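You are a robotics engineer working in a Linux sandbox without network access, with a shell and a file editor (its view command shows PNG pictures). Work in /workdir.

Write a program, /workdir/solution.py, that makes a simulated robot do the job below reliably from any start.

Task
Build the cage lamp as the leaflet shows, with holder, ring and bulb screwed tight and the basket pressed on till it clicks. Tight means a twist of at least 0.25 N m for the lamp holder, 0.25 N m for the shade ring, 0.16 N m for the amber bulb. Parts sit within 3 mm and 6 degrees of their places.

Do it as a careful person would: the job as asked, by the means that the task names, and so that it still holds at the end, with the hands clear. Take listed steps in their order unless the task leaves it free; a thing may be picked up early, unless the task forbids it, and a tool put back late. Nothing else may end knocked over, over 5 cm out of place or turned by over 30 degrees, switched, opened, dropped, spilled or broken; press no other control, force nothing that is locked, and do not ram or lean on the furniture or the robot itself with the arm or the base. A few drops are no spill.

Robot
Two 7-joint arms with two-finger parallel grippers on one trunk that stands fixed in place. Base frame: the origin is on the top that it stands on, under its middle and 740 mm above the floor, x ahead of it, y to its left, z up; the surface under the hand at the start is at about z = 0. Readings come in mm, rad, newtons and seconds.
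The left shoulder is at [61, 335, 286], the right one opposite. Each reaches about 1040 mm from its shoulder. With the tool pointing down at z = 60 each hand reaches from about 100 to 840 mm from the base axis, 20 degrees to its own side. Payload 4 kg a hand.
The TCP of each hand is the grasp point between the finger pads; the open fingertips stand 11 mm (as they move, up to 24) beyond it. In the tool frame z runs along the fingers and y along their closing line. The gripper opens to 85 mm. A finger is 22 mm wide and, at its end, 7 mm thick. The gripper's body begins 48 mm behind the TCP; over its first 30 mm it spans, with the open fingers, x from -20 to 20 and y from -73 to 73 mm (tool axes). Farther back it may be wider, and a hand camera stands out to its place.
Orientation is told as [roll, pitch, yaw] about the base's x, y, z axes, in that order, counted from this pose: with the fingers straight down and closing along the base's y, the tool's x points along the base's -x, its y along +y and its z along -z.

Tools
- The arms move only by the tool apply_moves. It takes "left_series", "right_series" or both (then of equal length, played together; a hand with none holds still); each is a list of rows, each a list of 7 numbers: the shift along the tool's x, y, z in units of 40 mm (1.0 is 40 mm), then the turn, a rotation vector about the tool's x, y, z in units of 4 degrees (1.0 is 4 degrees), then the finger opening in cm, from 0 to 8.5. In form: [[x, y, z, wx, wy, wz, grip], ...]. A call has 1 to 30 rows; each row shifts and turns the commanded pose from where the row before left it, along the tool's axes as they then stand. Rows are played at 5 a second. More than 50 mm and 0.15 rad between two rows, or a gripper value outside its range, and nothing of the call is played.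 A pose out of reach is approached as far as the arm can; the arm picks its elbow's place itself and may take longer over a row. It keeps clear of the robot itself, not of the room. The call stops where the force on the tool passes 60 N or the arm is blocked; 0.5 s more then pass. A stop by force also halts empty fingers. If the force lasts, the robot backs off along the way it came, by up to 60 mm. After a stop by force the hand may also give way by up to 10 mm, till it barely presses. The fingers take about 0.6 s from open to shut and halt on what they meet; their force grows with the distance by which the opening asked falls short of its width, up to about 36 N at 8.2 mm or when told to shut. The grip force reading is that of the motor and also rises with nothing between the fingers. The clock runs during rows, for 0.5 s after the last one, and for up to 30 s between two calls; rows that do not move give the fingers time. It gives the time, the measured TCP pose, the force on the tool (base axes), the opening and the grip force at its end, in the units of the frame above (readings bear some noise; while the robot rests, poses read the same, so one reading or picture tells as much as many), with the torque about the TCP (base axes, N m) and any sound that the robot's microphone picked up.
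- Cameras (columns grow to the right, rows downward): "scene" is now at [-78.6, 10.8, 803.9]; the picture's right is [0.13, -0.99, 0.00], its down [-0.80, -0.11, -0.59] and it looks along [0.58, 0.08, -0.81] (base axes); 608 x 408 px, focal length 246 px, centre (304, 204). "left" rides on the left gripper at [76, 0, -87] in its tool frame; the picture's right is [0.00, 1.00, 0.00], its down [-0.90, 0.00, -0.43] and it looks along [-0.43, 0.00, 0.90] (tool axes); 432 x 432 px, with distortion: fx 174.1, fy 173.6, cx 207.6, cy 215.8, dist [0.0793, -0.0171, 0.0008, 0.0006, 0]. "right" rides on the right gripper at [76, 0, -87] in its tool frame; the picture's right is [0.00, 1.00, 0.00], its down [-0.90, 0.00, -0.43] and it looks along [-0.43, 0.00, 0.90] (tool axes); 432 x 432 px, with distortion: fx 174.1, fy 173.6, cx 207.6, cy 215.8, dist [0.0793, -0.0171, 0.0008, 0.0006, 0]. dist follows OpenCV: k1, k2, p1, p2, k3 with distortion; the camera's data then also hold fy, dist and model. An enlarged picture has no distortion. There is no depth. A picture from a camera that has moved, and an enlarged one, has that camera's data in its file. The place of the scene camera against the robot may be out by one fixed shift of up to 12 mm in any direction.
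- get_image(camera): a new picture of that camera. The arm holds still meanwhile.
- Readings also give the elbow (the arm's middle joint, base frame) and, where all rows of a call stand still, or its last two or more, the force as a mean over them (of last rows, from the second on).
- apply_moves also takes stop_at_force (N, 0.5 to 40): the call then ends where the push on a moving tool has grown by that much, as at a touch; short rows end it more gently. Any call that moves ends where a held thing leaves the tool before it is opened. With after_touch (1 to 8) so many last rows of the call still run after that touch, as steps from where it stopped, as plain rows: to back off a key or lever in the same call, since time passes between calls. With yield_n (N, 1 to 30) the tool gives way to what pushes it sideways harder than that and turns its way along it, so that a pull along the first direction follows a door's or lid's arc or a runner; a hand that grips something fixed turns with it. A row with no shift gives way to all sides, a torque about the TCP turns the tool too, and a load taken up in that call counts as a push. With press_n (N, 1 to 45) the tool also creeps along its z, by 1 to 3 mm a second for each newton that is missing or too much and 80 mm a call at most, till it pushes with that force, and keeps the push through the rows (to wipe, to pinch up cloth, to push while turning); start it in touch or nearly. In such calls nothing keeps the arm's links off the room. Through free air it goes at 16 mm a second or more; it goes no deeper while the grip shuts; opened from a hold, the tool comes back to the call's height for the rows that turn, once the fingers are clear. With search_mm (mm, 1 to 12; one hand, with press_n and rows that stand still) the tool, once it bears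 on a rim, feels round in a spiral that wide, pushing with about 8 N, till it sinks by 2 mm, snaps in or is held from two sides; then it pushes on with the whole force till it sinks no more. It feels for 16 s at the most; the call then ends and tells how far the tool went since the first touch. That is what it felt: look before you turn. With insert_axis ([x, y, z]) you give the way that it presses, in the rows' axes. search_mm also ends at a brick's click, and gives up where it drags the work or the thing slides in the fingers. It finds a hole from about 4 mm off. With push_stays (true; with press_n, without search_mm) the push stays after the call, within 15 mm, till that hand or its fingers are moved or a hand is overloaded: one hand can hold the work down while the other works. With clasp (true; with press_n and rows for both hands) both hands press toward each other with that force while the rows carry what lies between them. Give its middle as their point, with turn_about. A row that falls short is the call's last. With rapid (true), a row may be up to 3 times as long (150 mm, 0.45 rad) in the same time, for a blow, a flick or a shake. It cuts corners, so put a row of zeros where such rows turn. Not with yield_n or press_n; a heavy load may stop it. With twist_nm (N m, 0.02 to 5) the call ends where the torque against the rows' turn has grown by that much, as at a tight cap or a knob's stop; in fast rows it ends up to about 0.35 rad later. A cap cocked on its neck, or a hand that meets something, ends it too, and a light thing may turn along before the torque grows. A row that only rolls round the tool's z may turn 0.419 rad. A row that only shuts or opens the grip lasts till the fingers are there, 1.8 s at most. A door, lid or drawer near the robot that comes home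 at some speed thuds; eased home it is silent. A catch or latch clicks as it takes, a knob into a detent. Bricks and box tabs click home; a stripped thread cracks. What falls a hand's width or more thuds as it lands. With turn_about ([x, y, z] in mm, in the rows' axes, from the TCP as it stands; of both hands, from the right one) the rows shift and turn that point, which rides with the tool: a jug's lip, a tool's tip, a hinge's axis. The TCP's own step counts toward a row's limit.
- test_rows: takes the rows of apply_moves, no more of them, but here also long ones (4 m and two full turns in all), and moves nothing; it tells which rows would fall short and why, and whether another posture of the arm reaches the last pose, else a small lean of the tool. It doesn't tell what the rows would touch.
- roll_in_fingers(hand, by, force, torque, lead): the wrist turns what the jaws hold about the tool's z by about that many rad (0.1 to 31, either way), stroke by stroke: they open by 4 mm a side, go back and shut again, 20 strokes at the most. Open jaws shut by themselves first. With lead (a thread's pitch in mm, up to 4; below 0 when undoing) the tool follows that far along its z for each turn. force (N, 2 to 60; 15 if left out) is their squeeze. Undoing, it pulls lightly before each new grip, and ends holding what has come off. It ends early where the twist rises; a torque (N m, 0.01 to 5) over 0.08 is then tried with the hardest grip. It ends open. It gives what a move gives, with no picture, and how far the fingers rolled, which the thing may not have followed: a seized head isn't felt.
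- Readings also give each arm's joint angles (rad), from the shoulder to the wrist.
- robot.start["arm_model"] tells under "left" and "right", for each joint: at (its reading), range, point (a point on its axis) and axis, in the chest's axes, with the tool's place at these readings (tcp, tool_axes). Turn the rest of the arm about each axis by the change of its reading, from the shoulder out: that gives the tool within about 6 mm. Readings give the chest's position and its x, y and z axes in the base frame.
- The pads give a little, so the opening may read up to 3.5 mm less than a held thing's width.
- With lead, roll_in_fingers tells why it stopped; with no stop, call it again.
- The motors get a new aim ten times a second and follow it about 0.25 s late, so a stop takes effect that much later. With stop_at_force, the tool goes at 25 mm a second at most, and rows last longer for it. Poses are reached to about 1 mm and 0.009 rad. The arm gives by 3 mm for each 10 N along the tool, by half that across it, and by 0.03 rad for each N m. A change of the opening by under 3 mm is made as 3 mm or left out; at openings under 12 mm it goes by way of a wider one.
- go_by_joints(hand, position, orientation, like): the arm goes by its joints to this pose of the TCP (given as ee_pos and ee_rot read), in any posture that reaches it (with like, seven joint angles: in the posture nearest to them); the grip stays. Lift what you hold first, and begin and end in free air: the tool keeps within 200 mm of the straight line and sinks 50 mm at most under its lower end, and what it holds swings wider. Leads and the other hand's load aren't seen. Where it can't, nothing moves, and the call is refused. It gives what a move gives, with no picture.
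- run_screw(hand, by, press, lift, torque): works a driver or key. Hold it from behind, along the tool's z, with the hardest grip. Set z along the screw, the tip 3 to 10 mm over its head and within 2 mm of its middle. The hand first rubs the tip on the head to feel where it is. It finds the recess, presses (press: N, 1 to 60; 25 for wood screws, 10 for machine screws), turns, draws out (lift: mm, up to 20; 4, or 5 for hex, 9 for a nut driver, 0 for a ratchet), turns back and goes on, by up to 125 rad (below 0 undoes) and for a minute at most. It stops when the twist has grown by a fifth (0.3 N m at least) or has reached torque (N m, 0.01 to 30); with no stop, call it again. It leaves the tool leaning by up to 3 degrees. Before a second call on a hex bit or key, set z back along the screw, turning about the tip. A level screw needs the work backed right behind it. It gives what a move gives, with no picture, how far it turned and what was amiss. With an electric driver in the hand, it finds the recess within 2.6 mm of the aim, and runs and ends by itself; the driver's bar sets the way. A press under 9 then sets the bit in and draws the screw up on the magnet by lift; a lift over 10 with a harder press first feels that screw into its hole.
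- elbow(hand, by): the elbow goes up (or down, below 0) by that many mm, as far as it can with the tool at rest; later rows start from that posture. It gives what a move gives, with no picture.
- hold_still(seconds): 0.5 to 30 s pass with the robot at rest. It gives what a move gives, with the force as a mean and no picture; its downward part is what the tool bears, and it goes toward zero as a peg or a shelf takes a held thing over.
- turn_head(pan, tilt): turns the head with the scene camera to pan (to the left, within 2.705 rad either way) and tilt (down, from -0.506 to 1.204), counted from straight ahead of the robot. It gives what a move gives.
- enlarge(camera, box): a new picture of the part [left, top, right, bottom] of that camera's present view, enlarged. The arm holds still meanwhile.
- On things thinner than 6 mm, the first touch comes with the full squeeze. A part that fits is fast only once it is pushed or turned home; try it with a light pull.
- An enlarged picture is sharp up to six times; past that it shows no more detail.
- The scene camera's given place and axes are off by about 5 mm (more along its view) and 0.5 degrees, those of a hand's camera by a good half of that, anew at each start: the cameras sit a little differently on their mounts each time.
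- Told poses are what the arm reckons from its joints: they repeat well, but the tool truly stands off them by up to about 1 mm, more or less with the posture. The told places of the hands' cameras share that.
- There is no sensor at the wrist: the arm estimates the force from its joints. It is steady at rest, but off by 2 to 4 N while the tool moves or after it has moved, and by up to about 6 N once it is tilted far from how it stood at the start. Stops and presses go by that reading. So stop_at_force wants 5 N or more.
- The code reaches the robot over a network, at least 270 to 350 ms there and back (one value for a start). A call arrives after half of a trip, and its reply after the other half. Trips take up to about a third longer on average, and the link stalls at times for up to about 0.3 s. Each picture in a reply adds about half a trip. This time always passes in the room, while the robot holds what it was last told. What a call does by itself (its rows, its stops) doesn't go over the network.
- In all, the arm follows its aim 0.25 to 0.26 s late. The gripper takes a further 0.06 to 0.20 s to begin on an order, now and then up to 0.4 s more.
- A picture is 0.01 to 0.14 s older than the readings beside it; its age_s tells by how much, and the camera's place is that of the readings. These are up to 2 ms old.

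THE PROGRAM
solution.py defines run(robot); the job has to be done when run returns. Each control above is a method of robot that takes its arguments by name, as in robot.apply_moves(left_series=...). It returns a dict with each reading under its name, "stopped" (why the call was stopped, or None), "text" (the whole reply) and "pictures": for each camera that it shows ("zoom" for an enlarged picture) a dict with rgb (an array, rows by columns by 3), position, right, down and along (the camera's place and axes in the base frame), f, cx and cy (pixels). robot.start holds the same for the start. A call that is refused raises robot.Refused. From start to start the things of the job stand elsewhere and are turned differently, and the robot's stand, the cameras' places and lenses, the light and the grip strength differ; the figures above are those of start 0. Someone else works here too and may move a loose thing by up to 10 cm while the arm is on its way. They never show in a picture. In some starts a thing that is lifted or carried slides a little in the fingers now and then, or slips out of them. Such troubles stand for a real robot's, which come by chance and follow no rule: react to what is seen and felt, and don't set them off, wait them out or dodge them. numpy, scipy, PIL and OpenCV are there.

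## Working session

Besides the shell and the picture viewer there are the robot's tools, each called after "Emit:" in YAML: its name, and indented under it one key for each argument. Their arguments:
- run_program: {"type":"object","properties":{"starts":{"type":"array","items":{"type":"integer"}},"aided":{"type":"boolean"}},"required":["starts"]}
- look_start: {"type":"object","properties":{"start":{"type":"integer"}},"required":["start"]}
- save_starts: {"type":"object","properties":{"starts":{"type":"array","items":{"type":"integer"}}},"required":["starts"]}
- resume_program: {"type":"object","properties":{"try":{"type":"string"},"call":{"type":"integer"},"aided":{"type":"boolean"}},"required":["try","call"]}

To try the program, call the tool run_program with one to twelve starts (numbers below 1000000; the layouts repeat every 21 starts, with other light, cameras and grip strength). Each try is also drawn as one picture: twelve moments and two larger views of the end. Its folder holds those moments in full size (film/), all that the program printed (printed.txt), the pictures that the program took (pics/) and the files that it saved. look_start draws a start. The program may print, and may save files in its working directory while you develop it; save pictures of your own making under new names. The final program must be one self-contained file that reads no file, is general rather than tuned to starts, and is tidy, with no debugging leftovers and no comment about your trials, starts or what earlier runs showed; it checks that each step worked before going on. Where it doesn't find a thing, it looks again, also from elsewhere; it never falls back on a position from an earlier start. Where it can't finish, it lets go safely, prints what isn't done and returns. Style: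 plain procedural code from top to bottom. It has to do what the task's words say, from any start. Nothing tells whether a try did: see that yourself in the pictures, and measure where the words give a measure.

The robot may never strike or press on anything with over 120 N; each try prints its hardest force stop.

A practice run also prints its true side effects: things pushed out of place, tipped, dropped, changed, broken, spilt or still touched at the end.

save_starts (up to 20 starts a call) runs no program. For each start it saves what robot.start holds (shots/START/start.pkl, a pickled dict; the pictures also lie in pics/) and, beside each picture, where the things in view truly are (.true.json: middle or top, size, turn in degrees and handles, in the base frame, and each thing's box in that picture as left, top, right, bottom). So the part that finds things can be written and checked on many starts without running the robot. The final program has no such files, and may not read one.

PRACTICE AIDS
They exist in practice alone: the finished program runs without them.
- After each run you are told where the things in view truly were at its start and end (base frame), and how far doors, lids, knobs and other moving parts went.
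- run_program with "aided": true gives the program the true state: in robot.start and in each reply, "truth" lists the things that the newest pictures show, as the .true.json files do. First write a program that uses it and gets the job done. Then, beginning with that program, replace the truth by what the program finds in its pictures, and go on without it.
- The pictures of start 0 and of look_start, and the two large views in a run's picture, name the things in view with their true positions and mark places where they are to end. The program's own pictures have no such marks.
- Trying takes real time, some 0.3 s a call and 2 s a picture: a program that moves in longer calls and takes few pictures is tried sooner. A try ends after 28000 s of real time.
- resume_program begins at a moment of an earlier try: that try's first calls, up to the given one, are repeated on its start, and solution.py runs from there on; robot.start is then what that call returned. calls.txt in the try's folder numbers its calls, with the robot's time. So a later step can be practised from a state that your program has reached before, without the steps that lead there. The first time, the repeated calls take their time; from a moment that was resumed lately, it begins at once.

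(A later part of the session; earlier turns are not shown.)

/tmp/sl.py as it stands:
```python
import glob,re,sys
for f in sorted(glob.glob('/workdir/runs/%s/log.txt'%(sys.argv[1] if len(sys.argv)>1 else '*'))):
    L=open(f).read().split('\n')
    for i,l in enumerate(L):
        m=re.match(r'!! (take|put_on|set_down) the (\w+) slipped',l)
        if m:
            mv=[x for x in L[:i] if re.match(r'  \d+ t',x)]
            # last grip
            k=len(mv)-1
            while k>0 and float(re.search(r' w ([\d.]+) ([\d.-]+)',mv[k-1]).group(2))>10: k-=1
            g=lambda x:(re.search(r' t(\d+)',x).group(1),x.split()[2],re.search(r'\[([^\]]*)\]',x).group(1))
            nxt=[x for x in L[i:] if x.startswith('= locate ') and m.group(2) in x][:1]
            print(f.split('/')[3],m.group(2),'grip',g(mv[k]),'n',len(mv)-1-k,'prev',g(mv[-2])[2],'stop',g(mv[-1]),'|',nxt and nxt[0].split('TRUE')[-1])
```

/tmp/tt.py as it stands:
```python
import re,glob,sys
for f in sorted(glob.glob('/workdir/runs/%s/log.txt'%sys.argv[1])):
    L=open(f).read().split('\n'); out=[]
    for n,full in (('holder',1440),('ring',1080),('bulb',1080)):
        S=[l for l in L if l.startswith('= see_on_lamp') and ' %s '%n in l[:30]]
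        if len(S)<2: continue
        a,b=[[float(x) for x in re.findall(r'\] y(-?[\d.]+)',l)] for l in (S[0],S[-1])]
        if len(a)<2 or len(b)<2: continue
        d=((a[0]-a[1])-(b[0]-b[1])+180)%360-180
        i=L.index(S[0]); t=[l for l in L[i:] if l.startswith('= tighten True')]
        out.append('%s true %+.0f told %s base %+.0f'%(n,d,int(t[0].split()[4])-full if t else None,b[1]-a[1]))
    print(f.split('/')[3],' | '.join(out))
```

Emit:
run_program:
  starts: [192,194,197,199,201,203,205,207,208,211,217,230]
  aided: true

```text
start 192: the program ran to its end; ended at 957 s after 524 calls; force stops 0; side effects: none; picture: runs/033_start192/film.png
truly, at the start (base frame, mm): lamp base middle [537.0, 13.0, 45.0], turned -152.0 degrees; brass stem middle [608.0, -155.0, 27.0], turned -150.0 degrees; holder cup middle [602.0, -242.0, 21.0], turned 45.0 degrees; cage crown middle [443.0, -263.0, 30.0], turned 94.0 degrees; lamp holder middle [617.0, -321.0, 38.0], turned 94.0 degrees; shade ring middle [640.0, 277.0, 16.0], turned 5.0 degrees; amber bulb middle [516.0, 207.0, 32.0], turned 138.0 degrees; cage basket middle [449.0, 375.0, 61.0], turned 69.0 degrees; lamp stem board middle [497.0, -259.0, 11.0], turned 94.0 degrees; cage lamp leaflet middle [191.0, 0.0, 133.0], turned 94.0 degrees; lamp bulb board middle [517.0, 292.0, 14.0], turned 95.0 degrees
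truly, at the end (base frame, mm): lamp base middle [537.0, 13.0, 45.0], turned -153.0 degrees; brass stem middle [537.0, 13.0, 60.0], turned -138.0 degrees; holder cup middle [536.0, 13.0, 89.0], turned 86.0 degrees; cage crown middle [537.0, 14.0, 133.0], turned 89.0 degrees; lamp holder middle [537.0, 13.0, 111.0], turned 77.0 degrees; shade ring middle [537.0, 13.0, 121.0], turned -37.0 degrees; amber bulb middle [537.0, 13.0, 168.0], turned 144.0 degrees; cage basket middle [537.0, 14.0, 200.0], turned 29.0 degrees
The lamp is built.

start 194: the program ran to its end; ended at 908 s after 462 calls; force stops 0; side effects: none; picture: runs/033_start194/film.png
truly, at the start (base frame, mm): lamp base middle [491.0, 42.0, 45.0], turned -38.0 degrees; brass stem middle [370.0, -116.0, 27.0], turned -124.0 degrees; holder cup middle [465.0, -153.0, 21.0], turned 116.0 degrees; cage crown middle [242.0, -194.0, 30.0], turned -69.0 degrees; lamp holder middle [455.0, -270.0, 38.0], turned -70.0 degrees; shade ring middle [727.0, 28.0, 14.0], turned -113.0 degrees; amber bulb middle [785.0, 170.0, 32.0], turned -159.0 degrees; cage basket middle [667.0, 250.0, 61.0], turned 135.0 degrees; cage lamp leaflet middle [288.0, 232.0, 133.0], turned 51.0 degrees; lamp stem board middle [351.0, -171.0, 11.0], turned 39.0 degrees; lamp bulb board middle [714.0, 191.0, 14.0], turned 56.0 degrees
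truly, at the end (base frame, mm): lamp base middle [490.0, 43.0, 45.0], turned -38.0 degrees; brass stem middle [491.0, 43.0, 60.0], turned -164.0 degrees; holder cup middle [490.0, 43.0, 89.0], turned 106.0 degrees; cage crown middle [489.0, 44.0, 133.0], turned -158.0 degrees; lamp holder middle [490.0, 43.0, 111.0], turned -107.0 degrees; shade ring middle [490.0, 43.0, 121.0], turned -85.0 degrees; amber bulb middle [490.0, 43.0, 168.0], turned 30.0 degrees; cage basket middle [489.0, 44.0, 200.0], turned 82.0 degrees; cage lamp leaflet middle [288.0, 232.0, 133.0], turned 51.0 degrees
The lamp is built.

start 197: the program ran to its end; ended at 946 s after 496 calls; force stops 0; side effects: none; picture: runs/033_start197/film.png
truly, at the start (base frame, mm): lamp base middle [473.0, 24.0, 45.0], turned 90.0 degrees; brass stem middle [674.0, -185.0, 27.0], turned -41.0 degrees; holder cup middle [630.0, -252.0, 21.0], turned -78.0 degrees; cage crown middle [467.0, -284.0, 30.0], turned -8.0 degrees; lamp holder middle [644.0, -332.0, 38.0], turned -95.0 degrees; shade ring middle [659.0, 230.0, 16.0], turned 46.0 degrees; amber bulb middle [623.0, 326.0, 32.0], turned 145.0 degrees; cage basket middle [446.0, 258.0, 61.0], turned 85.0 degrees; lamp stem board middle [506.0, -273.0, 11.0], turned 81.0 degrees; lamp bulb board middle [500.0, 303.0, 14.0], turned 95.0 degrees; cage lamp leaflet middle [190.0, -9.0, 133.0], turned 88.0 degrees
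truly, at the end (base frame, mm): lamp base middle [473.0, 24.0, 45.0], turned 89.0 degrees; brass stem middle [473.0, 24.0, 60.0], turned 1.0 degrees; holder cup middle [473.0, 24.0, 89.0], turned -23.0 degrees; cage crown middle [472.0, 24.0, 133.0], turned 30.0 degrees; lamp holder middle [473.0, 24.0, 111.0], turned -110.0 degrees; shade ring middle [473.0, 24.0, 121.0], turned -13.0 degrees; amber bulb middle [473.0, 24.0, 168.0], turned 109.0 degrees; cage basket middle [472.0, 24.0, 200.0], turned 29.0 degrees
The lamp is built.

start 199: the program ran to its end; ended at 960 s after 510 calls; force stops 0; side effects: none; picture: runs/033_start199/film.png
truly, at the start (base frame, mm): lamp base middle [439.0, 36.0, 45.0], turned -120.0 degrees; brass stem middle [475.0, -223.0, 27.0], turned -48.0 degrees; holder cup middle [425.0, -185.0, 21.0], turned 101.0 degrees; cage crown middle [273.0, -139.0, 30.0], turned 46.0 degrees; lamp holder middle [342.0, -343.0, 38.0], turned -168.0 degrees; shade ring middle [707.0, 63.0, 16.0], turned -99.0 degrees; amber bulb middle [896.0, 197.0, 32.0], turned 94.0 degrees; cage basket middle [669.0, 244.0, 61.0], turned 50.0 degrees; lamp stem board middle [312.0, -178.0, 11.0], turned 46.0 degrees
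truly, at the end (base frame, mm): lamp base middle [440.0, 37.0, 45.0], turned -120.0 degrees; holder cup middle [440.0, 37.0, 89.0], turned 99.0 degrees; cage crown middle [441.0, 36.0, 133.0], turned 61.0 degrees; lamp holder middle [440.0, 37.0, 111.0], turned 166.0 degrees; shade ring middle [440.0, 37.0, 121.0], turned 173.0 degrees; amber bulb middle [440.0, 37.0, 168.0], turned 25.0 degrees; cage basket middle [441.0, 36.0, 200.0], turned 1.0 degrees; cage lamp leaflet middle [295.0, 234.0, 133.0], turned 49.0 degrees
The lamp is built.

start 201: the program ran to its end; ended at 1103 s after 527 calls; force stops 0; side effects: cl bulb on the floor; picture: runs/033_start201/film.png
truly, at the start (base frame, mm): lamp base middle [538.0, 1.0, 45.0], turned 43.0 degrees; brass stem middle [489.0, -152.0, 27.0], turned -85.0 degrees; holder cup middle [428.0, -244.0, 21.0], turned 45.0 degrees; cage crown middle [301.0, -131.0, 30.0], turned 45.0 degrees; lamp holder middle [352.0, -281.0, 38.0], turned -59.0 degrees; shade ring middle [730.0, 34.0, 16.0], turned 35.0 degrees; amber bulb middle [918.0, 147.0, 22.0], turned -144.0 degrees; cage basket middle [734.0, 312.0, 61.0], turned 171.0 degrees; cage lamp leaflet middle [259.0, 204.0, 133.0], turned 52.0 degrees; lamp stem board middle [339.0, -170.0, 11.0], turned 45.0 degrees; lamp bulb board middle [715.0, 211.0, 14.0], turned 40.0 degrees
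truly, at the end (base frame, mm): lamp base middle [538.0, 3.0, 45.0], turned 43.0 degrees; brass stem middle [538.0, 2.0, 60.0], turned -73.0 degrees; holder cup middle [538.0, 2.0, 89.0], turned 101.0 degrees; cage crown middle [538.0, 3.0, 133.0], turned 50.0 degrees; lamp holder middle [538.0, 3.0, 111.0], turned -125.0 degrees; shade ring middle [538.0, 3.0, 121.0], turned 26.0 degrees; amber bulb middle [1094.0, -565.0, -719.0], turned 1.0 degrees; cage basket middle [734.0, 312.0, 61.0], turned 171.0 degrees; lamp bulb board middle [715.0, 211.0, 14.0], turned 40.0 degrees
Trying again, as the fingers did not get around the crown.
Trying again, as the bulb slipped out of the fingers.
Trying again, as the bulb slipped out of the fingers.
Trying again, as the bulb is nowhere to be seen.
Trying again, as the bulb is nowhere to be seen.
too many seeks

start 203: the program ran to its end; ended at 959 s after 508 calls; force stops 0; side effects: none; picture: runs/033_start203/film.png
truly, at the start (base frame, mm): lamp base middle [529.0, 29.0, 45.0], turned 85.0 degrees; brass stem middle [633.0, -201.0, 27.0], turned -154.0 degrees; holder cup middle [413.0, -128.0, 18.0], turned -125.0 degrees; cage crown middle [473.0, -310.0, 30.0], turned -34.0 degrees; lamp holder middle [667.0, -296.0, 38.0], turned -65.0 degrees; shade ring middle [619.0, 186.0, 16.0], turned 156.0 degrees; amber bulb middle [673.0, 278.0, 32.0], turned 58.0 degrees; cage basket middle [491.0, 380.0, 61.0], turned -167.0 degrees; lamp stem board middle [516.0, -245.0, 11.0], turned 97.0 degrees; cage lamp leaflet middle [200.0, 59.0, 133.0], turned 93.0 degrees; lamp bulb board middle [527.0, 308.0, 14.0], turned 85.0 degrees
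truly, at the end (base frame, mm): lamp base middle [528.0, 30.0, 45.0], turned 84.0 degrees; brass stem middle [529.0, 30.0, 60.0], turned -145.0 degrees; holder cup middle [529.0, 30.0, 89.0], turned -169.0 degrees; cage crown middle [528.0, 31.0, 133.0], turned -35.0 degrees; lamp holder middle [528.0, 30.0, 111.0], turned -69.0 degrees; shade ring middle [528.0, 30.0, 121.0], turned 125.0 degrees; amber bulb middle [528.0, 30.0, 168.0], turned 35.0 degrees; cage basket middle [528.0, 31.0, 200.0], turned 144.0 degrees
The lamp is built.

start 205: the program ran to its end; ended at 1076 s after 536 calls; force stops 0; side effects: none; picture: runs/033_start205/film.png
truly, at the start (base frame, mm): lamp base middle [491.0, -9.0, 45.0], turned 34.0 degrees; brass stem middle [701.0, -27.0, 27.0], turned 31.0 degrees; holder cup middle [731.0, -122.0, 21.0], turned -150.0 degrees; cage crown middle [651.0, -237.0, 30.0], turned 141.0 degrees; lamp holder middle [921.0, -156.0, 27.0], turned 58.0 degrees; shade ring middle [466.0, 186.0, 16.0], turned 130.0 degrees; amber bulb middle [435.0, 267.0, 32.0], turned -71.0 degrees; cage basket middle [239.0, 263.0, 61.0], turned -37.0 degrees; cage lamp leaflet middle [279.0, -225.0, 133.0], turned 129.0 degrees; lamp bulb board middle [325.0, 185.0, 14.0], turned 131.0 degrees; lamp stem board middle [686.0, -194.0, 11.0], turned 141.0 degrees
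truly, at the end (base frame, mm): lamp base middle [492.0, -10.0, 45.0], turned 34.0 degrees; cage crown middle [491.0, -10.0, 133.0], turned 154.0 degrees; lamp holder middle [492.0, -10.0, 111.0], turned 98.0 degrees; shade ring middle [492.0, -10.0, 121.0], turned 122.0 degrees; amber bulb middle [492.0, -10.0, 168.0], turned 54.0 degrees; cage basket middle [491.0, -10.0, 200.0], turned -86.0 degrees; pipe bender lever middle [118.0, -839.0, 379.0], turned to -0.0 degrees (shut 0.0, open 80.0); cage lamp leaflet middle [279.0, -225.0, 133.0], turned 129.0 degrees
truly, parts that move: pipe bender lever turns from 0 (shut) to 80 (open) degrees: -0 at the start, -0 to -0 on the way, -0 at the end
The lamp is built.

start 207: the program ran to its end; ended at 913 s after 481 calls; force stops 0; side effects: none; picture: runs/033_start207/film.png
truly, at the start (base frame, mm): lamp base middle [508.0, -11.0, 45.0], turned 0.0 degrees; brass stem middle [653.0, -261.0, 27.0], turned -62.0 degrees; holder cup middle [614.0, -365.0, 21.0], turned 91.0 degrees; cage crown middle [473.0, -415.0, 30.0], turned 84.0 degrees; lamp holder middle [640.0, -460.0, 38.0], turned 140.0 degrees; shade ring middle [612.0, 124.0, 16.0], turned -140.0 degrees; amber bulb middle [528.0, 143.0, 32.0], turned 88.0 degrees; cage basket middle [460.0, 279.0, 61.0], turned -178.0 degrees; lamp stem board middle [500.0, -378.0, 11.0], turned 91.0 degrees; lamp bulb board middle [523.0, 227.0, 14.0], turned 92.0 degrees; cage lamp leaflet middle [201.0, 38.0, 133.0], turned 84.0 degrees
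truly, at the end (base frame, mm): lamp base middle [509.0, -10.0, 45.0], turned -1.0 degrees; brass stem middle [510.0, -9.0, 60.0], turned -50.0 degrees; holder cup middle [510.0, -9.0, 89.0], turned 162.0 degrees; cage crown middle [509.0, -9.0, 133.0], turned 117.0 degrees; lamp holder middle [509.0, -10.0, 111.0], turned 141.0 degrees; shade ring middle [509.0, -10.0, 121.0], turned -168.0 degrees; amber bulb middle [509.0, -10.0, 168.0], turned -59.0 degrees; cage basket middle [509.0, -9.0, 200.0], turned 117.0 degrees
The lamp is built.

start 208: the program ran to its end; ended at 1118 s after 552 calls; force stops 0; side effects: none; picture: runs/033_start208/film.png
truly, at the start (base frame, mm): lamp base middle [529.0, -73.0, 45.0], turned 69.0 degrees; brass stem middle [654.0, -269.0, 27.0], turned 141.0 degrees; holder cup middle [649.0, -334.0, 21.0], turned 86.0 degrees; cage crown middle [453.0, -455.0, 30.0], turned -171.0 degrees; lamp holder middle [639.0, -198.0, 27.0], turned 140.0 degrees; shade ring middle [677.0, 140.0, 13.0], turned -111.0 degrees; amber bulb middle [614.0, 300.0, 32.0], turned -133.0 degrees; cage basket middle [437.0, 293.0, 61.0], turned -1.0 degrees; lamp stem board middle [498.0, -357.0, 11.0], turned 88.0 degrees; lamp bulb board middle [511.0, 202.0, 14.0], turned 85.0 degrees; cage lamp leaflet middle [189.0, 1.0, 133.0], turned 89.0 degrees
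truly, at the end (base frame, mm): lamp base middle [530.0, -73.0, 45.0], turned 69.0 degrees; brass stem middle [529.0, -74.0, 60.0], turned 179.0 degrees; holder cup middle [529.0, -74.0, 89.0], turned 138.0 degrees; cage crown middle [528.0, -73.0, 133.0], turned -116.0 degrees; lamp holder middle [530.0, -73.0, 111.0], turned 131.0 degrees; shade ring middle [530.0, -73.0, 121.0], turned -69.0 degrees; amber bulb middle [530.0, -73.0, 168.0], turned -86.0 degrees; cage basket middle [528.0, -73.0, 200.0], turned 4.0 degrees
Trying again, as the holder slipped out of the fingers.
Trying again, as the basket slipped out of the fingers.
The lamp is built.

start 211: the program ran to its end; ended at 1063 s after 543 calls; force stops 0; side effects: none; picture: runs/033_start211/film.png
truly, at the start (base frame, mm): lamp base middle [538.0, 14.0, 45.0], turned -20.0 degrees; brass stem middle [515.0, -123.0, 27.0], turned -49.0 degrees; holder cup middle [601.0, -215.0, 21.0], turned 105.0 degrees; cage crown middle [440.0, -265.0, 30.0], turned -163.0 degrees; lamp holder middle [575.0, -391.0, 27.0], turned 159.0 degrees; shade ring middle [569.0, 209.0, 16.0], turned -103.0 degrees; amber bulb middle [596.0, 344.0, 29.0], turned -165.0 degrees; cage basket middle [431.0, 319.0, 61.0], turned 89.0 degrees; lamp stem board middle [510.0, -230.0, 11.0], turned 90.0 degrees; lamp bulb board middle [486.0, 318.0, 14.0], turned 89.0 degrees; cage lamp leaflet middle [190.0, 3.0, 133.0], turned 91.0 degrees
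truly, at the end (base frame, mm): lamp base middle [540.0, 16.0, 45.0], turned -24.0 degrees; brass stem middle [541.0, 15.0, 60.0], turned -59.0 degrees; holder cup middle [540.0, 16.0, 89.0], turned 106.0 degrees; cage crown middle [540.0, 17.0, 133.0], turned -141.0 degrees; lamp holder middle [540.0, 16.0, 111.0], turned -177.0 degrees; shade ring middle [540.0, 16.0, 121.0], turned -124.0 degrees; amber bulb middle [540.0, 16.0, 168.0], turned 72.0 degrees; cage basket middle [540.0, 17.0, 200.0], turned 100.0 degrees
Trying again, as the fingers did not get around the cup.
The lamp is built.

start 217: the program ran to its end; ended at 1185 s after 629 calls; force stops 0; side effects: none; picture: runs/033_start217/film.png
truly, at the start (base frame, mm): lamp base middle [472.0, 48.0, 45.0], turned -57.0 degrees; brass stem middle [507.0, -262.0, 10.0], turned 44.0 degrees; holder cup middle [405.0, -259.0, 21.0], turned 42.0 degrees; cage crown middle [320.0, -127.0, 30.0], turned 36.0 degrees; lamp holder middle [356.0, -335.0, 38.0], turned 155.0 degrees; shade ring middle [709.0, 26.0, 13.0], turned -76.0 degrees; amber bulb middle [850.0, 212.0, 32.0], turned 155.0 degrees; cage basket middle [665.0, 202.0, 61.0], turned 127.0 degrees; cage lamp leaflet middle [280.0, 208.0, 133.0], turned 45.0 degrees; lamp stem board middle [320.0, -181.0, 11.0], turned 42.0 degrees
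truly, at the end (base frame, mm): lamp base middle [473.0, 48.0, 45.0], turned -57.0 degrees; brass stem middle [473.0, 48.0, 60.0], turned -142.0 degrees; holder cup middle [473.0, 48.0, 89.0], turned 118.0 degrees; cage crown middle [473.0, 48.0, 133.0], turned 65.0 degrees; lamp holder middle [473.0, 48.0, 111.0], turned 114.0 degrees; shade ring middle [473.0, 48.0, 121.0], turned -55.0 degrees; amber bulb middle [473.0, 48.0, 168.0], turned 51.0 degrees; cage basket middle [473.0, 48.0, 200.0], turned 126.0 degrees; cage lamp leaflet middle [280.0, 208.0, 133.0], turned 45.0 degrees
The lamp is built.

start 230: the program ran to its end; ended at 994 s after 516 calls; force stops 0; side effects: none; picture: runs/033_start230/film.png
truly, at the start (base frame, mm): lamp base middle [398.0, 32.0, 45.0], turned 135.0 degrees; brass stem middle [378.0, -87.0, 19.0], turned 145.0 degrees; holder cup middle [357.0, -244.0, 21.0], turned 45.0 degrees; cage crown middle [188.0, -158.0, 30.0], turned -133.0 degrees; lamp holder middle [212.0, -380.0, 26.0], turned -43.0 degrees; shade ring middle [503.0, 167.0, 16.0], turned -71.0 degrees; amber bulb middle [619.0, 2.0, 23.0], turned -35.0 degrees; cage basket middle [658.0, 293.0, 61.0], turned 58.0 degrees; cage lamp leaflet middle [292.0, 283.0, 133.0], turned 50.0 degrees; lamp bulb board middle [634.0, 189.0, 14.0], turned 43.0 degrees; lamp stem board middle [269.0, -170.0, 11.0], turned 45.0 degrees
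truly, at the end (base frame, mm): lamp base middle [397.0, 36.0, 45.0], turned 134.0 degrees; brass stem middle [397.0, 37.0, 60.0], turned 147.0 degrees; holder cup middle [397.0, 37.0, 89.0], turned 26.0 degrees; cage crown middle [397.0, 36.0, 133.0], turned -167.0 degrees; lamp holder middle [397.0, 36.0, 111.0], turned -148.0 degrees; shade ring middle [397.0, 36.0, 121.0], turned -53.0 degrees; amber bulb middle [397.0, 36.0, 168.0], turned -84.0 degrees; cage basket middle [397.0, 36.0, 200.0], turned 13.0 degrees; cage lamp leaflet middle [292.0, 283.0, 133.0], turned 50.0 degrees
The lamp is built.
```

```bash
cd /workdir; python3 /tmp/tt.py '033_*'; grep -n "" runs/033_start201/log.txt | sed -n '/> mount bulb/,/> seek/p' | grep -v "> measure\|= measure\|> plan_take" | cut -c1-200 | head -80
```

```text
033_start192 holder true +26 told 26 base +0 | ring true +11 told 7 base -1 | bulb true +1 told 4 base +0
033_start194 holder true +25 told 28 base +0 | ring true +13 told 9 base +0 | bulb true +3 told 4 base +0
033_start197 holder true +26 told 49 base -1 | ring true +13 told 28 base +0 | bulb true +1 told 4 base +0
033_start199 holder true +26 told 26 base +0 | ring true +12 told 6 base +0 | bulb true +2 told 4 base +0
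033_start201 holder true +26 told 19 base +0 | ring true +10 told 20 base +0
033_start203 holder true +26 told 35 base +0 | ring true +11 told 23 base -1 | bulb true +2 told 5 base +0
033_start205 holder true +22 told 23 base +0 | ring true +10 told 13 base +0 | bulb true +2 told 8 base +0
033_start207 holder true +22 told 19 base -1 | ring true +11 told 14 base +0 | bulb true +3 told 5 base +0
033_start208 holder true +26 told 33 base +0 | ring true +13 told 9 base +0 | bulb true +1 told 4 base +0
033_start211 holder true +29 told 40 base -4 | ring true +11 told 4 base +0 | bulb true +0 told 4 base +0
033_start217 holder true +26 told 21 base +0 | ring true +11 told 9 base +0 | bulb true +2 told 4 base +0
033_start230 holder true +24 told 37 base +0 | ring true +10 told 18 base +0 | bulb true +4 told 3 base +0
458:> mount bulb call 372
459:> take bulb call 372
461:= plan_take bulb  left [918.7, 141.7, 37.0] z[0.56, -0.47, -0.68] w65/45 lean135
462:> look_over bulb call 372
463:  373 t721 apply r 1 [537.0, 4.4, 232.7] [0.1, 0.2, -140.5] F [0.0, -0.8, -0.5] Mz -0.09 w 70.5 0.1  E [277.0, -163.0, 605.0]  
464:  374 t724 go_by r  [810.9, 136.3, 134.5] [30.7, 27.2, -127.6] F [-1.8, -0.8, 0.3] Mz 0.14 w 70.5 0.1 [0.72, 1.33, 0.12, 0.29, 0.39, 1.01, -0.06] E [372.0, -66.0, 387.0]  
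467:= locate right bulb R057_locate True o[889.3, 188.6, 25.3] m[917.8, 148.2, 25.0] t90.4 h125 TRUE bulb [918.0, 147.0, 22.0] y-144.0 t90
469:= plan_take bulb  left [917.4, 142.1, 39.3] z[0.55, -0.47, -0.69] w65/45 lean135
470:  377 t730 apply l 1 [300.4, 519.8, 389.7] [-0.1, 0.1, -179.7] F [-0.2, -1.3, -0.1] Mz 0.03 w 65.2 0.1  E [48.0, 331.0, 706.0]  
471:  378 t733 go_by r  [709.5, -378.5, 327.9] [22.2, 8.6, -157.8] F [-0.6, -1.2, -2.0] Mz 0.06 w 70.5 0.0 [0.16, 0.65, 0.18, 0.96, 0.21, 1.27, 0.3] E [312.0, -296.0, 621.0]  
472:  379 t736 go_by r  [299.6, -519.7, 389.8] [-0.2, 0.1, 179.9] F [-1.2, 1.3, 0.8] Mz 0.08 w 70.5 0.0 [-0.35, -0.03, 0.32, 1.62, 0.01, 1.55, 0.66] E [48.0, -332.0, 706.0]  
473:  380 t740 go_by l  [867.4, 184.2, 101.1] [-20.8, 42.7, 110.5] F [-1.2, -0.4, -0.2] Mz 0.13 w 65.2 0.1 [-0.16, 1.12, -0.39, 1.05, -0.49, 0.44, 1.56] E [432.0, 397.0, 471.0]  
476:= locate left bulb R058_locate True o[890.6, 187.3, 22.6] m[919.0, 146.7, 22.6] t90.0 h-55 TRUE bulb [918.0, 147.0, 22.0] y-144.0 t90
478:= plan_take bulb  left [918.5, 140.8, 37.0] z[0.56, -0.47, -0.68] w65/45 lean135
479:  383 t746 apply l 1 [868.4, 183.4, 98.8] [-20.6, 43.2, 110.7] F [-0.5, -0.1, 0.5] Mz 0.04 w 65.2 0.1  E [433.0, 399.0, 467.0]  
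480:  384 t748 apply l 3 [893.1, 162.5, 67.2] [-20.6, 43.1, 110.6] F [-0.6, -0.9, 0.6] Mz 0.09 w 65.2 0.1  E [453.0, 376.0, 428.0]  
481:  385 t750 apply l 9 [918.6, 140.9, 36.6] [-20.5, 43.1, 110.6] F [0.9, -0.4, 0.8] Mz 0.09 w 65.2 0.1  E [469.0, 349.0, 382.0]  
482:= see_in_hand left bulb R059_see_in_hand was [-48.5, 0.1, -28.0] now [-48.2, 0.4, -28.4] d0.1 world o[890.2, 187.1, 23.0] m[918.6, 146.6, 23.1] t90.0 h35 TRUE bulb [918.0, 147.0, 22.0] y-144.0 t90
483:  387 t753 apply l 1 [918.5, 140.7, 36.7] [-20.6, 43.2, 110.6] F [1.0, -0.6, 0.8] Mz 0.12 w 44.8 37.9  E [469.0, 350.0, 383.0]  
484:  388 t755 apply l 8 [918.8, 140.7, 57.0] [-20.6, 43.2, 110.6] F [-0.5, -0.3, 0.3] Mz 0.0 w 44.8 38.0  E [466.0, 348.0, 396.0]  
485:  389 t757 apply l 5 [918.5, 141.2, 94.3] [-20.7, 43.1, 110.6] F [0.1, -0.9, 0.2] Mz 0.14 w 0.0 2.7  E [459.0, 345.0, 419.0] stopped in row 5 (left hand): the held thing left the tool; the comman 
486:!! take the bulb slipped out of the fingers
487:> get_clear call 389
488:  390 t759 apply l 1 [918.6, 141.2, 94.3] [-20.7, 43.2, 110.6] F [0.1, -0.9, 0.5] Mz 0.14 w 10.0 0.1  E [459.0, 346.0, 419.0]  
489:  391 t761 apply l 7 [868.3, 184.0, 155.1] [-20.7, 43.2, 110.7] F [0.2, -1.8, 0.1] Mz 0.15 w 10.0 0.0  E [417.0, 391.0, 499.0]  
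490:> take bulb call 391
492:= plan_take bulb  left [884.6, 188.8, 78.6] z[0.48, -0.13, -0.87] w65/45 lean30
493:> look_over bulb call 391
494:  392 t766 apply l 1 [868.5, 183.9, 155.6] [-20.7, 43.2, 110.6] F [0.2, -1.6, 0.1] Mz 0.09 w 70.0 0.1  E [417.0, 391.0, 499.0]  
495:  393 t769 go_by l  [837.1, 202.4, 195.2] [-20.0, 0.0, 90.0] F [-0.4, -0.9, -0.3] Mz -0.01 w 70.0 0.1 [0.19, 1.07, 0.0, 0.51, 0.07, 1.22, 1.37] E [423.0, 267.0, 489.0]  
500:= locate left bulb R060_locate True o[909.3, 210.1, 22.6] m[933.0, 166.6, 22.6] t90.0 h-61 TRUE bulb [932.0, 167.0, 23.0] y29.0 t90
502:= plan_take bulb  None
504:= plan_take bulb  None
506:= plan_take bulb  left [908.6, 196.0, 35.4] z[0.55, 0.0, -0.84] w32/25 lean105
507:  397 t790 apply l 1 [837.0, 202.5, 195.3] [-20.0, 0.0, 90.0] F [-0.4, -0.9, 0.0] Mz 0.0 w 32.0 0.0  E [423.0, 267.0, 489.0]  
508:  398 t792 go_by l  [859.3, 196.2, 110.9] [-31.1, 12.9, 110.8] F [-0.2, -1.1, 0.7] Mz 0.09 w 32.0 0.0 [0.22, 1.02, 0.04, 0.99, 0.17, 0.56, 0.81] E [412.0, 255.0, 504.0]  
511:= locate left bulb R061_locate True o[908.7, 210.0, 24.3] m[932.4, 166.5, 24.0] t90.2 h119 TRUE bulb [932.0, 167.0, 23.0] y29.0 t90
513:= plan_take bulb  left [928.7, 154.2, 39.8] z[0.62, -0.23, -0.75] w52/45 lean120
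514:  401 t799 apply l 1 [859.3, 196.2, 110.7] [-31.0, 12.9, 110.8] F [-0.2, -1.1, 0.7] Mz 0.08 w 52.0 0.1  E [412.0, 255.0, 504.0]  
515:  402 t801 apply l 5 [872.8, 175.3, 107.3] [-33.6, 25.4, 102.8] F [-0.8, -1.3, 0.5] Mz 0.09 w 52.0 0.1  E [423.0, 327.0, 499.0]  
516:  403 t803 apply l 3 [900.9, 164.3, 73.6] [-33.5, 25.5, 102.8] F [-0.2, -0.2, 0.7] Mz 0.15 w 52.0 0.0  E [445.0, 317.0, 455.0]  
517:  404 t805 apply l 9 [928.7, 153.9, 39.6] [-33.5, 25.5, 102.8] F [0.1, -0.8, 1.2] Mz 0.04 w 52.0 0.0  E [463.0, 305.0, 404.0]  
518:= see_in_hand left bulb R062_see_in_hand was [-59.9, -0.5, -13.6] now [-60.3, -0.5, -13.7] d0.4 world o[908.5, 210.4, 24.2] m[932.4, 167.0, 23.7] t90.6 h30 TRUE bulb [932.0, 167.0, 23.0] y29.0 t90
519:  406 t808 apply l 1 [928.9, 154.3, 40.3] [-33.7, 25.6, 102.6] F [0.1, -1.2, 3.0] Mz 0.05 w 44.8 38.0  E [463.0, 306.0, 404.0]  
520:  407 t810 apply l 8 [928.3, 154.3, 59.2] [-33.7, 25.5, 102.7] F [-0.1, -0.9, 0.0] Mz -0.01 w 10.0 2.6  E [459.0, 306.0, 416.0] stopped in row 8 (left hand): the held thing left the tool; the comm
521:!! take the bulb slipped out of the fingers
522:> get_clear call 407
523:~ heard thud, thud, thud
524:  408 t811 apply l 1 [928.3, 154.3, 59.3] [-33.7, 25.5, 102.7] F [-0.1, -0.9, -0.1] Mz -0.01 w 20.0 0.0  E [459.0, 306.0, 416.0]  {'heard': 'thud, thud, thud'}
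525:  409 t814 apply l 7 [872.2, 175.1, 126.3] [-33.7, 25.5, 102.7] F [0.4, 0.2, 0.5] Mz -0.03 w 20.0 0.1  E [417.0, 329.0, 509.0]  
526:> take bulb call 409
528:= plan_take bulb  left [900.6, 208.8, 76.8] z[0.68, 0.18, -0.71] w65/45 lean45
529:> look_over bulb call 409
530:  410 t818 apply l 1 [872.3, 175.1, 126.5] [-33.7, 25.5, 102.7] F [0.5, 0.2, 0.3] Mz -0.03 w 70.5 0.1  E [417.0, 329.0, 508.0]  
531:  411 t822 go_by l  [844.4, 221.9, 191.7] [-14.6, 14.1, 133.3] F [0.4, -1.5, -0.3] Mz 0.09 w 70.5 0.1 [0.15, 1.08, -0.04, 0.49, 0.09, 1.22, 0.61] E [429.0, 280.0, 483.0]  
540:= locate left bulb R063_locate False o[908.2, 210.8, 0.0] m[908.2, 210.8, 49.5] t0.0 h0 TRUE bulb [1094.0, -565.0, -719.0] y1.0 t79
541:  417 t841 go_by l  [836.2, 208.0, 241.0] [14.4, 14.3, -133.3] F [-0.8, -1.1, -0.4] Mz 0.06 w 70.5 0.1 [0.18, 1.07, 0.01, 0.36, 0.06, 1.37, -0.96] E [424.0, 269.0, 487.0]  
550:= locate left bulb R064_locate False o[908.2, 210.8, 0.0] m[908.2, 210.8, 49.5] t0.0 h0 TRUE bulb [1094.0, -565.0, -719.0] y1.0 t79
551:  423 t859 go_by l  [815.5, 217.4, 284.6] [14.7, -14.0, -47.1] F [0.2, 0.1, -1.0] Mz 0.0 w 70.5 0.1 [0.18, 0.98, 0.03, 0.42, 0.04, 1.4, -2.52] E [405.0, 274.0, 521.0]  
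564:= locate left bulb R065_locate False o[908.2, 210.8, 0.0] m[908.2, 210.8, 49.5] t0.0 h0 TRUE bulb [1094.0, -565.0, -719.0] y1.0 t79
565:> seek bulb call 430
```

```bash
cd /workdir; python3 /tmp/sl.py '03[23]_*'; grep -h "= tighten" runs/033_start211/log.txt runs/033_start208/log.txt runs/033_start197/log.txt | cut -c1-220; grep -l -iE "crack|shatter|break" runs/*/log.txt runs/*/printed.txt 2>/dev/null | head; grep -h "~ heard" runs/*/log.txt | sort | uniq -c; cat /tmp/tt.py
```

```text
032_start195 holder grip ('297', 'apply', '616.6, -341.4, 68.3') n 4 prev 616.2, -342.0, 189.4 stop ('306', 'go_by', '592.8, -171.4, 187.3') |  holder [604.0, -175.0, 36.0] y5.0 t71
032_start198 cup grip ('193', 'apply', '636.4, -121.6, 31.7') n 2 prev 636.0, -121.3, 51.2 stop ('198', 'apply', '636.3, -121.6, 91.6') |  cup [638.0, -121.0, 18.0] y-118.0 t15
032_start198 ring grip ('531', 'apply', '646.7, 262.6, 33.7') n 3 prev 646.2, 262.8, 94.4 stop ('538', 'go_by', '648.2, 262.6, 192.2') |  ring [647.0, 263.0, 16.0] y-28.0 t0
032_start200 ring grip ('560', 'apply', '587.0, 234.4, 31.5') n 2 prev 586.5, 234.2, 51.3 stop ('564', 'apply', '586.5, 234.3, 86.0') |  ring [585.0, 234.0, 16.0] y99.0 t0
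033_start201 bulb grip ('753', 'apply', '918.5, 140.7, 36.7') n 2 prev 918.8, 140.7, 57.0 stop ('757', 'apply', '918.5, 141.2, 94.3') |  bulb [932.0, 167.0, 23.0] y29.0 t90
033_start201 bulb grip ('808', 'apply', '928.9, 154.3, 40.3') n 1 prev 928.9, 154.3, 40.3 stop ('810', 'apply', '928.3, 154.3, 59.2') |  bulb [1094.0, -565.0, -719.0] y1.0 t79
033_start208 holder grip ('346', 'apply', '391.6, 2.0, 60.1') n 2 prev 391.0, 2.6, 80.7 stop ('350', 'apply', '391.0, 2.5, 120.1') |  holder [383.0, -1.0, 29.0] y-168.0 t0
033_start208 basket grip ('1034', 'apply', '434.3, 297.9, 125.6') n 1 prev 434.3, 297.9, 125.6 stop ('1037', 'apply', '434.2, 298.2, 144.5') |  basket [435.0, 296.0, 60.0] y-1.0 t5
= tighten False turned 247 call 203 Fz 5.2 5 4 3 -3 -5 -2 1 0 0 -1 3 0 3 3 -2 0 0 -2 6 6 8 7 7 3 6 7 2 5 -3 -4 3 3 3 1 -1 4 1 6 -1 3 8 5 7 7 8 9 2 2 -1 8 7 9 7 1 0 0 3 1 -3 1
= tighten True turned 1480 call 290 Fz 9.2 -5 -13 -1 -15 -2 1 0 -2 10 7 12 10 4 1 -7 -13 -12 10 2 14 11 -2 -21 3 -28 -26 -7 14 20 -32 -9 -3 0 11 31 45 33 35 25 43 45 36 47 75
= tighten True turned 1084 call 408 Fz 10.0 6 1 5 -4 -2 -3 1 9 7 4 4 6 3 15 14 7 9 22 26 36 35 58 69
= tighten True turned 1084 call 504 Fz 11.9 4 7 -6 -1 6 -1 4 9 13 8 4 11 9 17 26 29 38 22 27 28 44 63 58
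= tighten True turned 1473 call 263 Fz 10.6 -17 1 -1 3 1 12 2 1 -12 -12 -2 -22 -13 -6 -2 -5 -5 -9 13 -21 -14 -2 8 5 3 11 15 -6 27 15 36 18 -1 10 44 55 33 57 72 78
= tighten True turned 1089 call 399 Fz 9.2 6 2 -11 4 2 5 3 0 17 5 13 1 12 2 13 -5 3 9 5 10 21 12 17 44 57 69
= tighten True turned 1084 call 498 Fz 10.5 2 -1 5 6 15 18 5 -1 2 10 4 6 10 12 11 13 19 15 19 27 42 72 75
= tighten True turned 1489 call 225 Fz 8.0 5 -4 -2 5 0 2 5 3 -4 -10 -8 -7 -18 -12 -10 -7 1 4 11 5 11 10 12 17 13 29 31 33 35 33 37 26 19 22 13 2 8 13 6 11 40 24 49 48 48 38 51 70 48
= tighten True turned 1108 call 360 Fz 7.3 5 5 1 7 8 12 12 9 -2 5 9 4 3 8 6 16 11 19 8 3 3 11 15 29 27 29 15 9 11 31 39 39 34 29 44 59 49
= tighten True turned 1084 call 458 Fz 11.9 -11 -9 1 9 8 -2 12 12 9 11 11 23 16 18 26 38 33 30 32 36 59 67 61
     59 ~ heard snap
      5 ~ heard thud
      2 ~ heard thud, thud, thud
import re,glob,sys
for f in sorted(glob.glob('/workdir/runs/%s/log.txt'%sys.argv[1])):
    L=open(f).read().split('\n'); out=[]
    for n,full in (('holder',1440),('ring',1080),('bulb',1080)):
        S=[l for l in L if l.startswith('= see_on_lamp') and ' %s '%n in l[:30]]
        if len(S)<2: continue
        a,b=[[float(x) for x in re.findall(r'\] y(-?[\d.]+)',l)] for l in (S[0],S[-1])]
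        if len(a)<2 or len(b)<2: continue
        d=((a[0]-a[1])-(b[0]-b[1])+180)%360-180
        i=L.index(S[0]); t=[l for l in L[i:] if l.startswith('= tighten True')]
        out.append('%s true %+.0f told %s base %+.0f'%(n,d,int(t[0].split()[4])-full if t else None,b[1]-a[1]))
    print(f.split('/')[3],' | '.join(out))
```

```bash
cd /workdir; cat dev/mock.py; export OMP_NUM_THREADS=1 OPENBLAS_NUM_THREADS=1; time python3 dev/mock.py 5 2>&1 | tail -30
```

```text
# kinematic dry run of the planner on the 21 layouts
exec(open('/workdir/dev/off.py').read()); exec(open('/workdir/dev/p3.py').read()); exec(open('/workdir/dev/p4.py').read())
def truth(s):
    d={}
    for c in ['scene','left','right']:
        for t in json.load(open(f'/workdir/shots/{s}/pics/000_{c}.true.json'))['things']: d[t['name']]=t
    return d
class Rb:
    class Refused(Exception): pass
    def __init__(self,s):
        self.start=pickle.load(open(f'/workdir/shots/{s}/start.pkl','rb')); self.now={k:v for k,v in self.start.items() if k not in('pictures',)}; self.now['stopped']=None; self.t=0; self.cmd={}
    def setq(self,h,q):
        _,_,p,R=chain(h,q); self.now=dict(self.now); n=self.now; n[h+'_joint angles']=q; n[h+'_ee_pos']=p[0]; n[h+'_ee_rot']=Rot.from_matrix(R[0]@DOWN_TOOL).as_euler('xyz'); self.cmd[h]=(p[0],R[0])
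    def ik(self,h,P,Rt,q):
        lo,hi=W['arm'][h]['range'].T
        for it in range(12):
            pts,axs,p,R=chain(h,q)
            e=np.r_[(P-p[0])/300,Rot.from_matrix(Rt@R[0].T).as_rotvec()]
            if np.linalg.norm(e)<1e-4: break
            J=np.c_[np.cross(axs[0],p[0]-pts[0])/300,axs[0]].T
            q=np.clip(q+J.T@np.linalg.solve(J@J.T+5e-4*np.eye(6),e),lo,hi)
        if np.linalg.norm(e)>0.01: print('   SHORT',h,np.round(e,3),q.round(2))
        return q
    def go_by_joints(self,hand,position,orientation,like):
        q=self.ik(hand,np.array(position),Rot.from_euler('xyz',orientation).as_matrix()@DOWN_TOOL,np.array(like))
        self.t+=np.abs(q-self.now[hand+'_joint angles']).max()/0.33+1; self.setq(hand,q); return self.now
    def turn_head(self,**k): return self.now
    def apply_moves(self,**k):
        h='left' if 'left_series' in k else 'right'; rows=np.array(k[h+'_series']); assert 1<=len(rows)<=30
        p,R=self.cmd.get(h) or tool(h); q=np.array(self.now[h+'_joint angles'])
        for r in rows:
            assert np.linalg.norm(r[:3])*40<=50 and (np.linalg.norm(r[3:6])*4<=8.59 or (np.abs(r[3:5]).max()<1e-6 and abs(r[5])*4<24)),r
            assert 0<=r[6]<=8.5
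            p=p+R@r[:3]*40; R=R@turn(np.radians(r[3:6]*4)); q=self.ik(h,p,R,q)
        self.setq(h,q); self.t+=len(rows)*.2+.9
        self.now[h+'_gripper_width']=max(rows[-1,6]*10,W['gw']-.5 if 'gw' in W else 0)
        self.now[h+'_moment']=[0,0,.6]; self.now['heard']='snap'; self.now['stopped']=None
        return self.now
def true_pose(name,t,sign=1):
    c=np.array(t['centre'],float); y=np.radians(t['yaw'] or 0)
    if name=='lamp': return c*[1,1,0],about_z(y)
    if name=='leaflet' or 'board' in name: return None
    if t['tilt']<3: ax=about_z(y)
    else: ax=about_z(y+sign*np.pi/2)@turn([0,np.radians(t['tilt']),0])
    o=c-ax@SH[name]['middle']
    lo=lowest(name,(o,ax)); 
    if t['tilt']<3 or lo<0: o[2]+=(9 if lo>5 else 0)-lo
    return o,ax
def survey_table():
    T=W['T']
    note('lamp',true_pose('lamp',T[NAMES['lamp']]))
    for n in ('leaflet','stem board','bulb board'):
        t=T[NAMES[n]]; note(n,(np.array(t['centre'])*[1,1,0.],about_z(np.radians(t['yaw']%180))))
    for n in STEPS:
        if NAMES[n] in T: note(n,true_pose(n,T[NAMES[n]],W['sign']))
        else: print('not in truth',n)
def locate(hand,name): return True
def locate_lamp(hand,*a,**k): return None,None
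def with_spokes(v,n,p): return p
def see_in_hand(hand,name,held): return held
def see_on_lamp(hand,name,h): return True
def hand_view(*a): return None
def calibrate(h): pass
def seek(n): raise SystemExit('seek '+n)
def feel(hand,position,force=7):
    if W['held']:
        name,held=W['held']; pose=compose((position,W['aim'][hand][1]),held)
        if np.linalg.norm(pose[0][:2]-W['poses']['lamp'][0][:2])<10: position=position+UP*max(0,STEPS[name][1]-pose[0][2])
        else: position=position+UP*12
    line(hand,position,speed=25,stop_at_force=7); return True
_ap=approach
def approach(*a):
    o=_ap(*a); W['gw']=o[3]; return o
_take=take
def take(name):
    W['cur']=name; t0=time.process_time(); h=_take(name); n,held=W['held']
    out.append('%s:%s%d(w%d,%.0fs)'%(name,h[0],round(np.degrees(np.arccos(np.clip(-held[1][2,2],-1,1)))),W['taken from'][1]-W['width'],time.process_time()-t0)); return h
_sd=set_down
def set_down(h):
    n=W['held'][0]; _sd(h); p=W['poses'][n]; out.append('-> %s t%d'%(p[0].round().astype(int).tolist(),np.degrees(tilt(p))))
_begin=begin
def dry(s,sign=1):
    global out,begin
    out=[]; W.clear(); r=Rb(s)
    def begin(robot): _begin(robot); W['T']=truth(s); W['sign']=sign
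    t0=time.time(); run(r); print(s,sign,'sim %d cpu %d'%(r.t,time.time()-t0),' '.join(out),flush=True)
if __name__=='__main__':
    for a in sys.argv[1:]: dry(abs(int(a)),-1 if a[0]=='-' else 1)
The lamp is built.
5 1 sim 622 cpu 28 stem:r0(w20,7s) cup:r0(w20,5s) holder:r0(w20,6s) crown:r0(w20,1s) ring:r30(w20,2s) -> [390, -140, 9] t0 ring:r0(w20,3s) bulb:l90(w20,3s) basket:l0(w20,1s)
real	0m29.057s
user	0m27.996s
sys	0m0.707s
```

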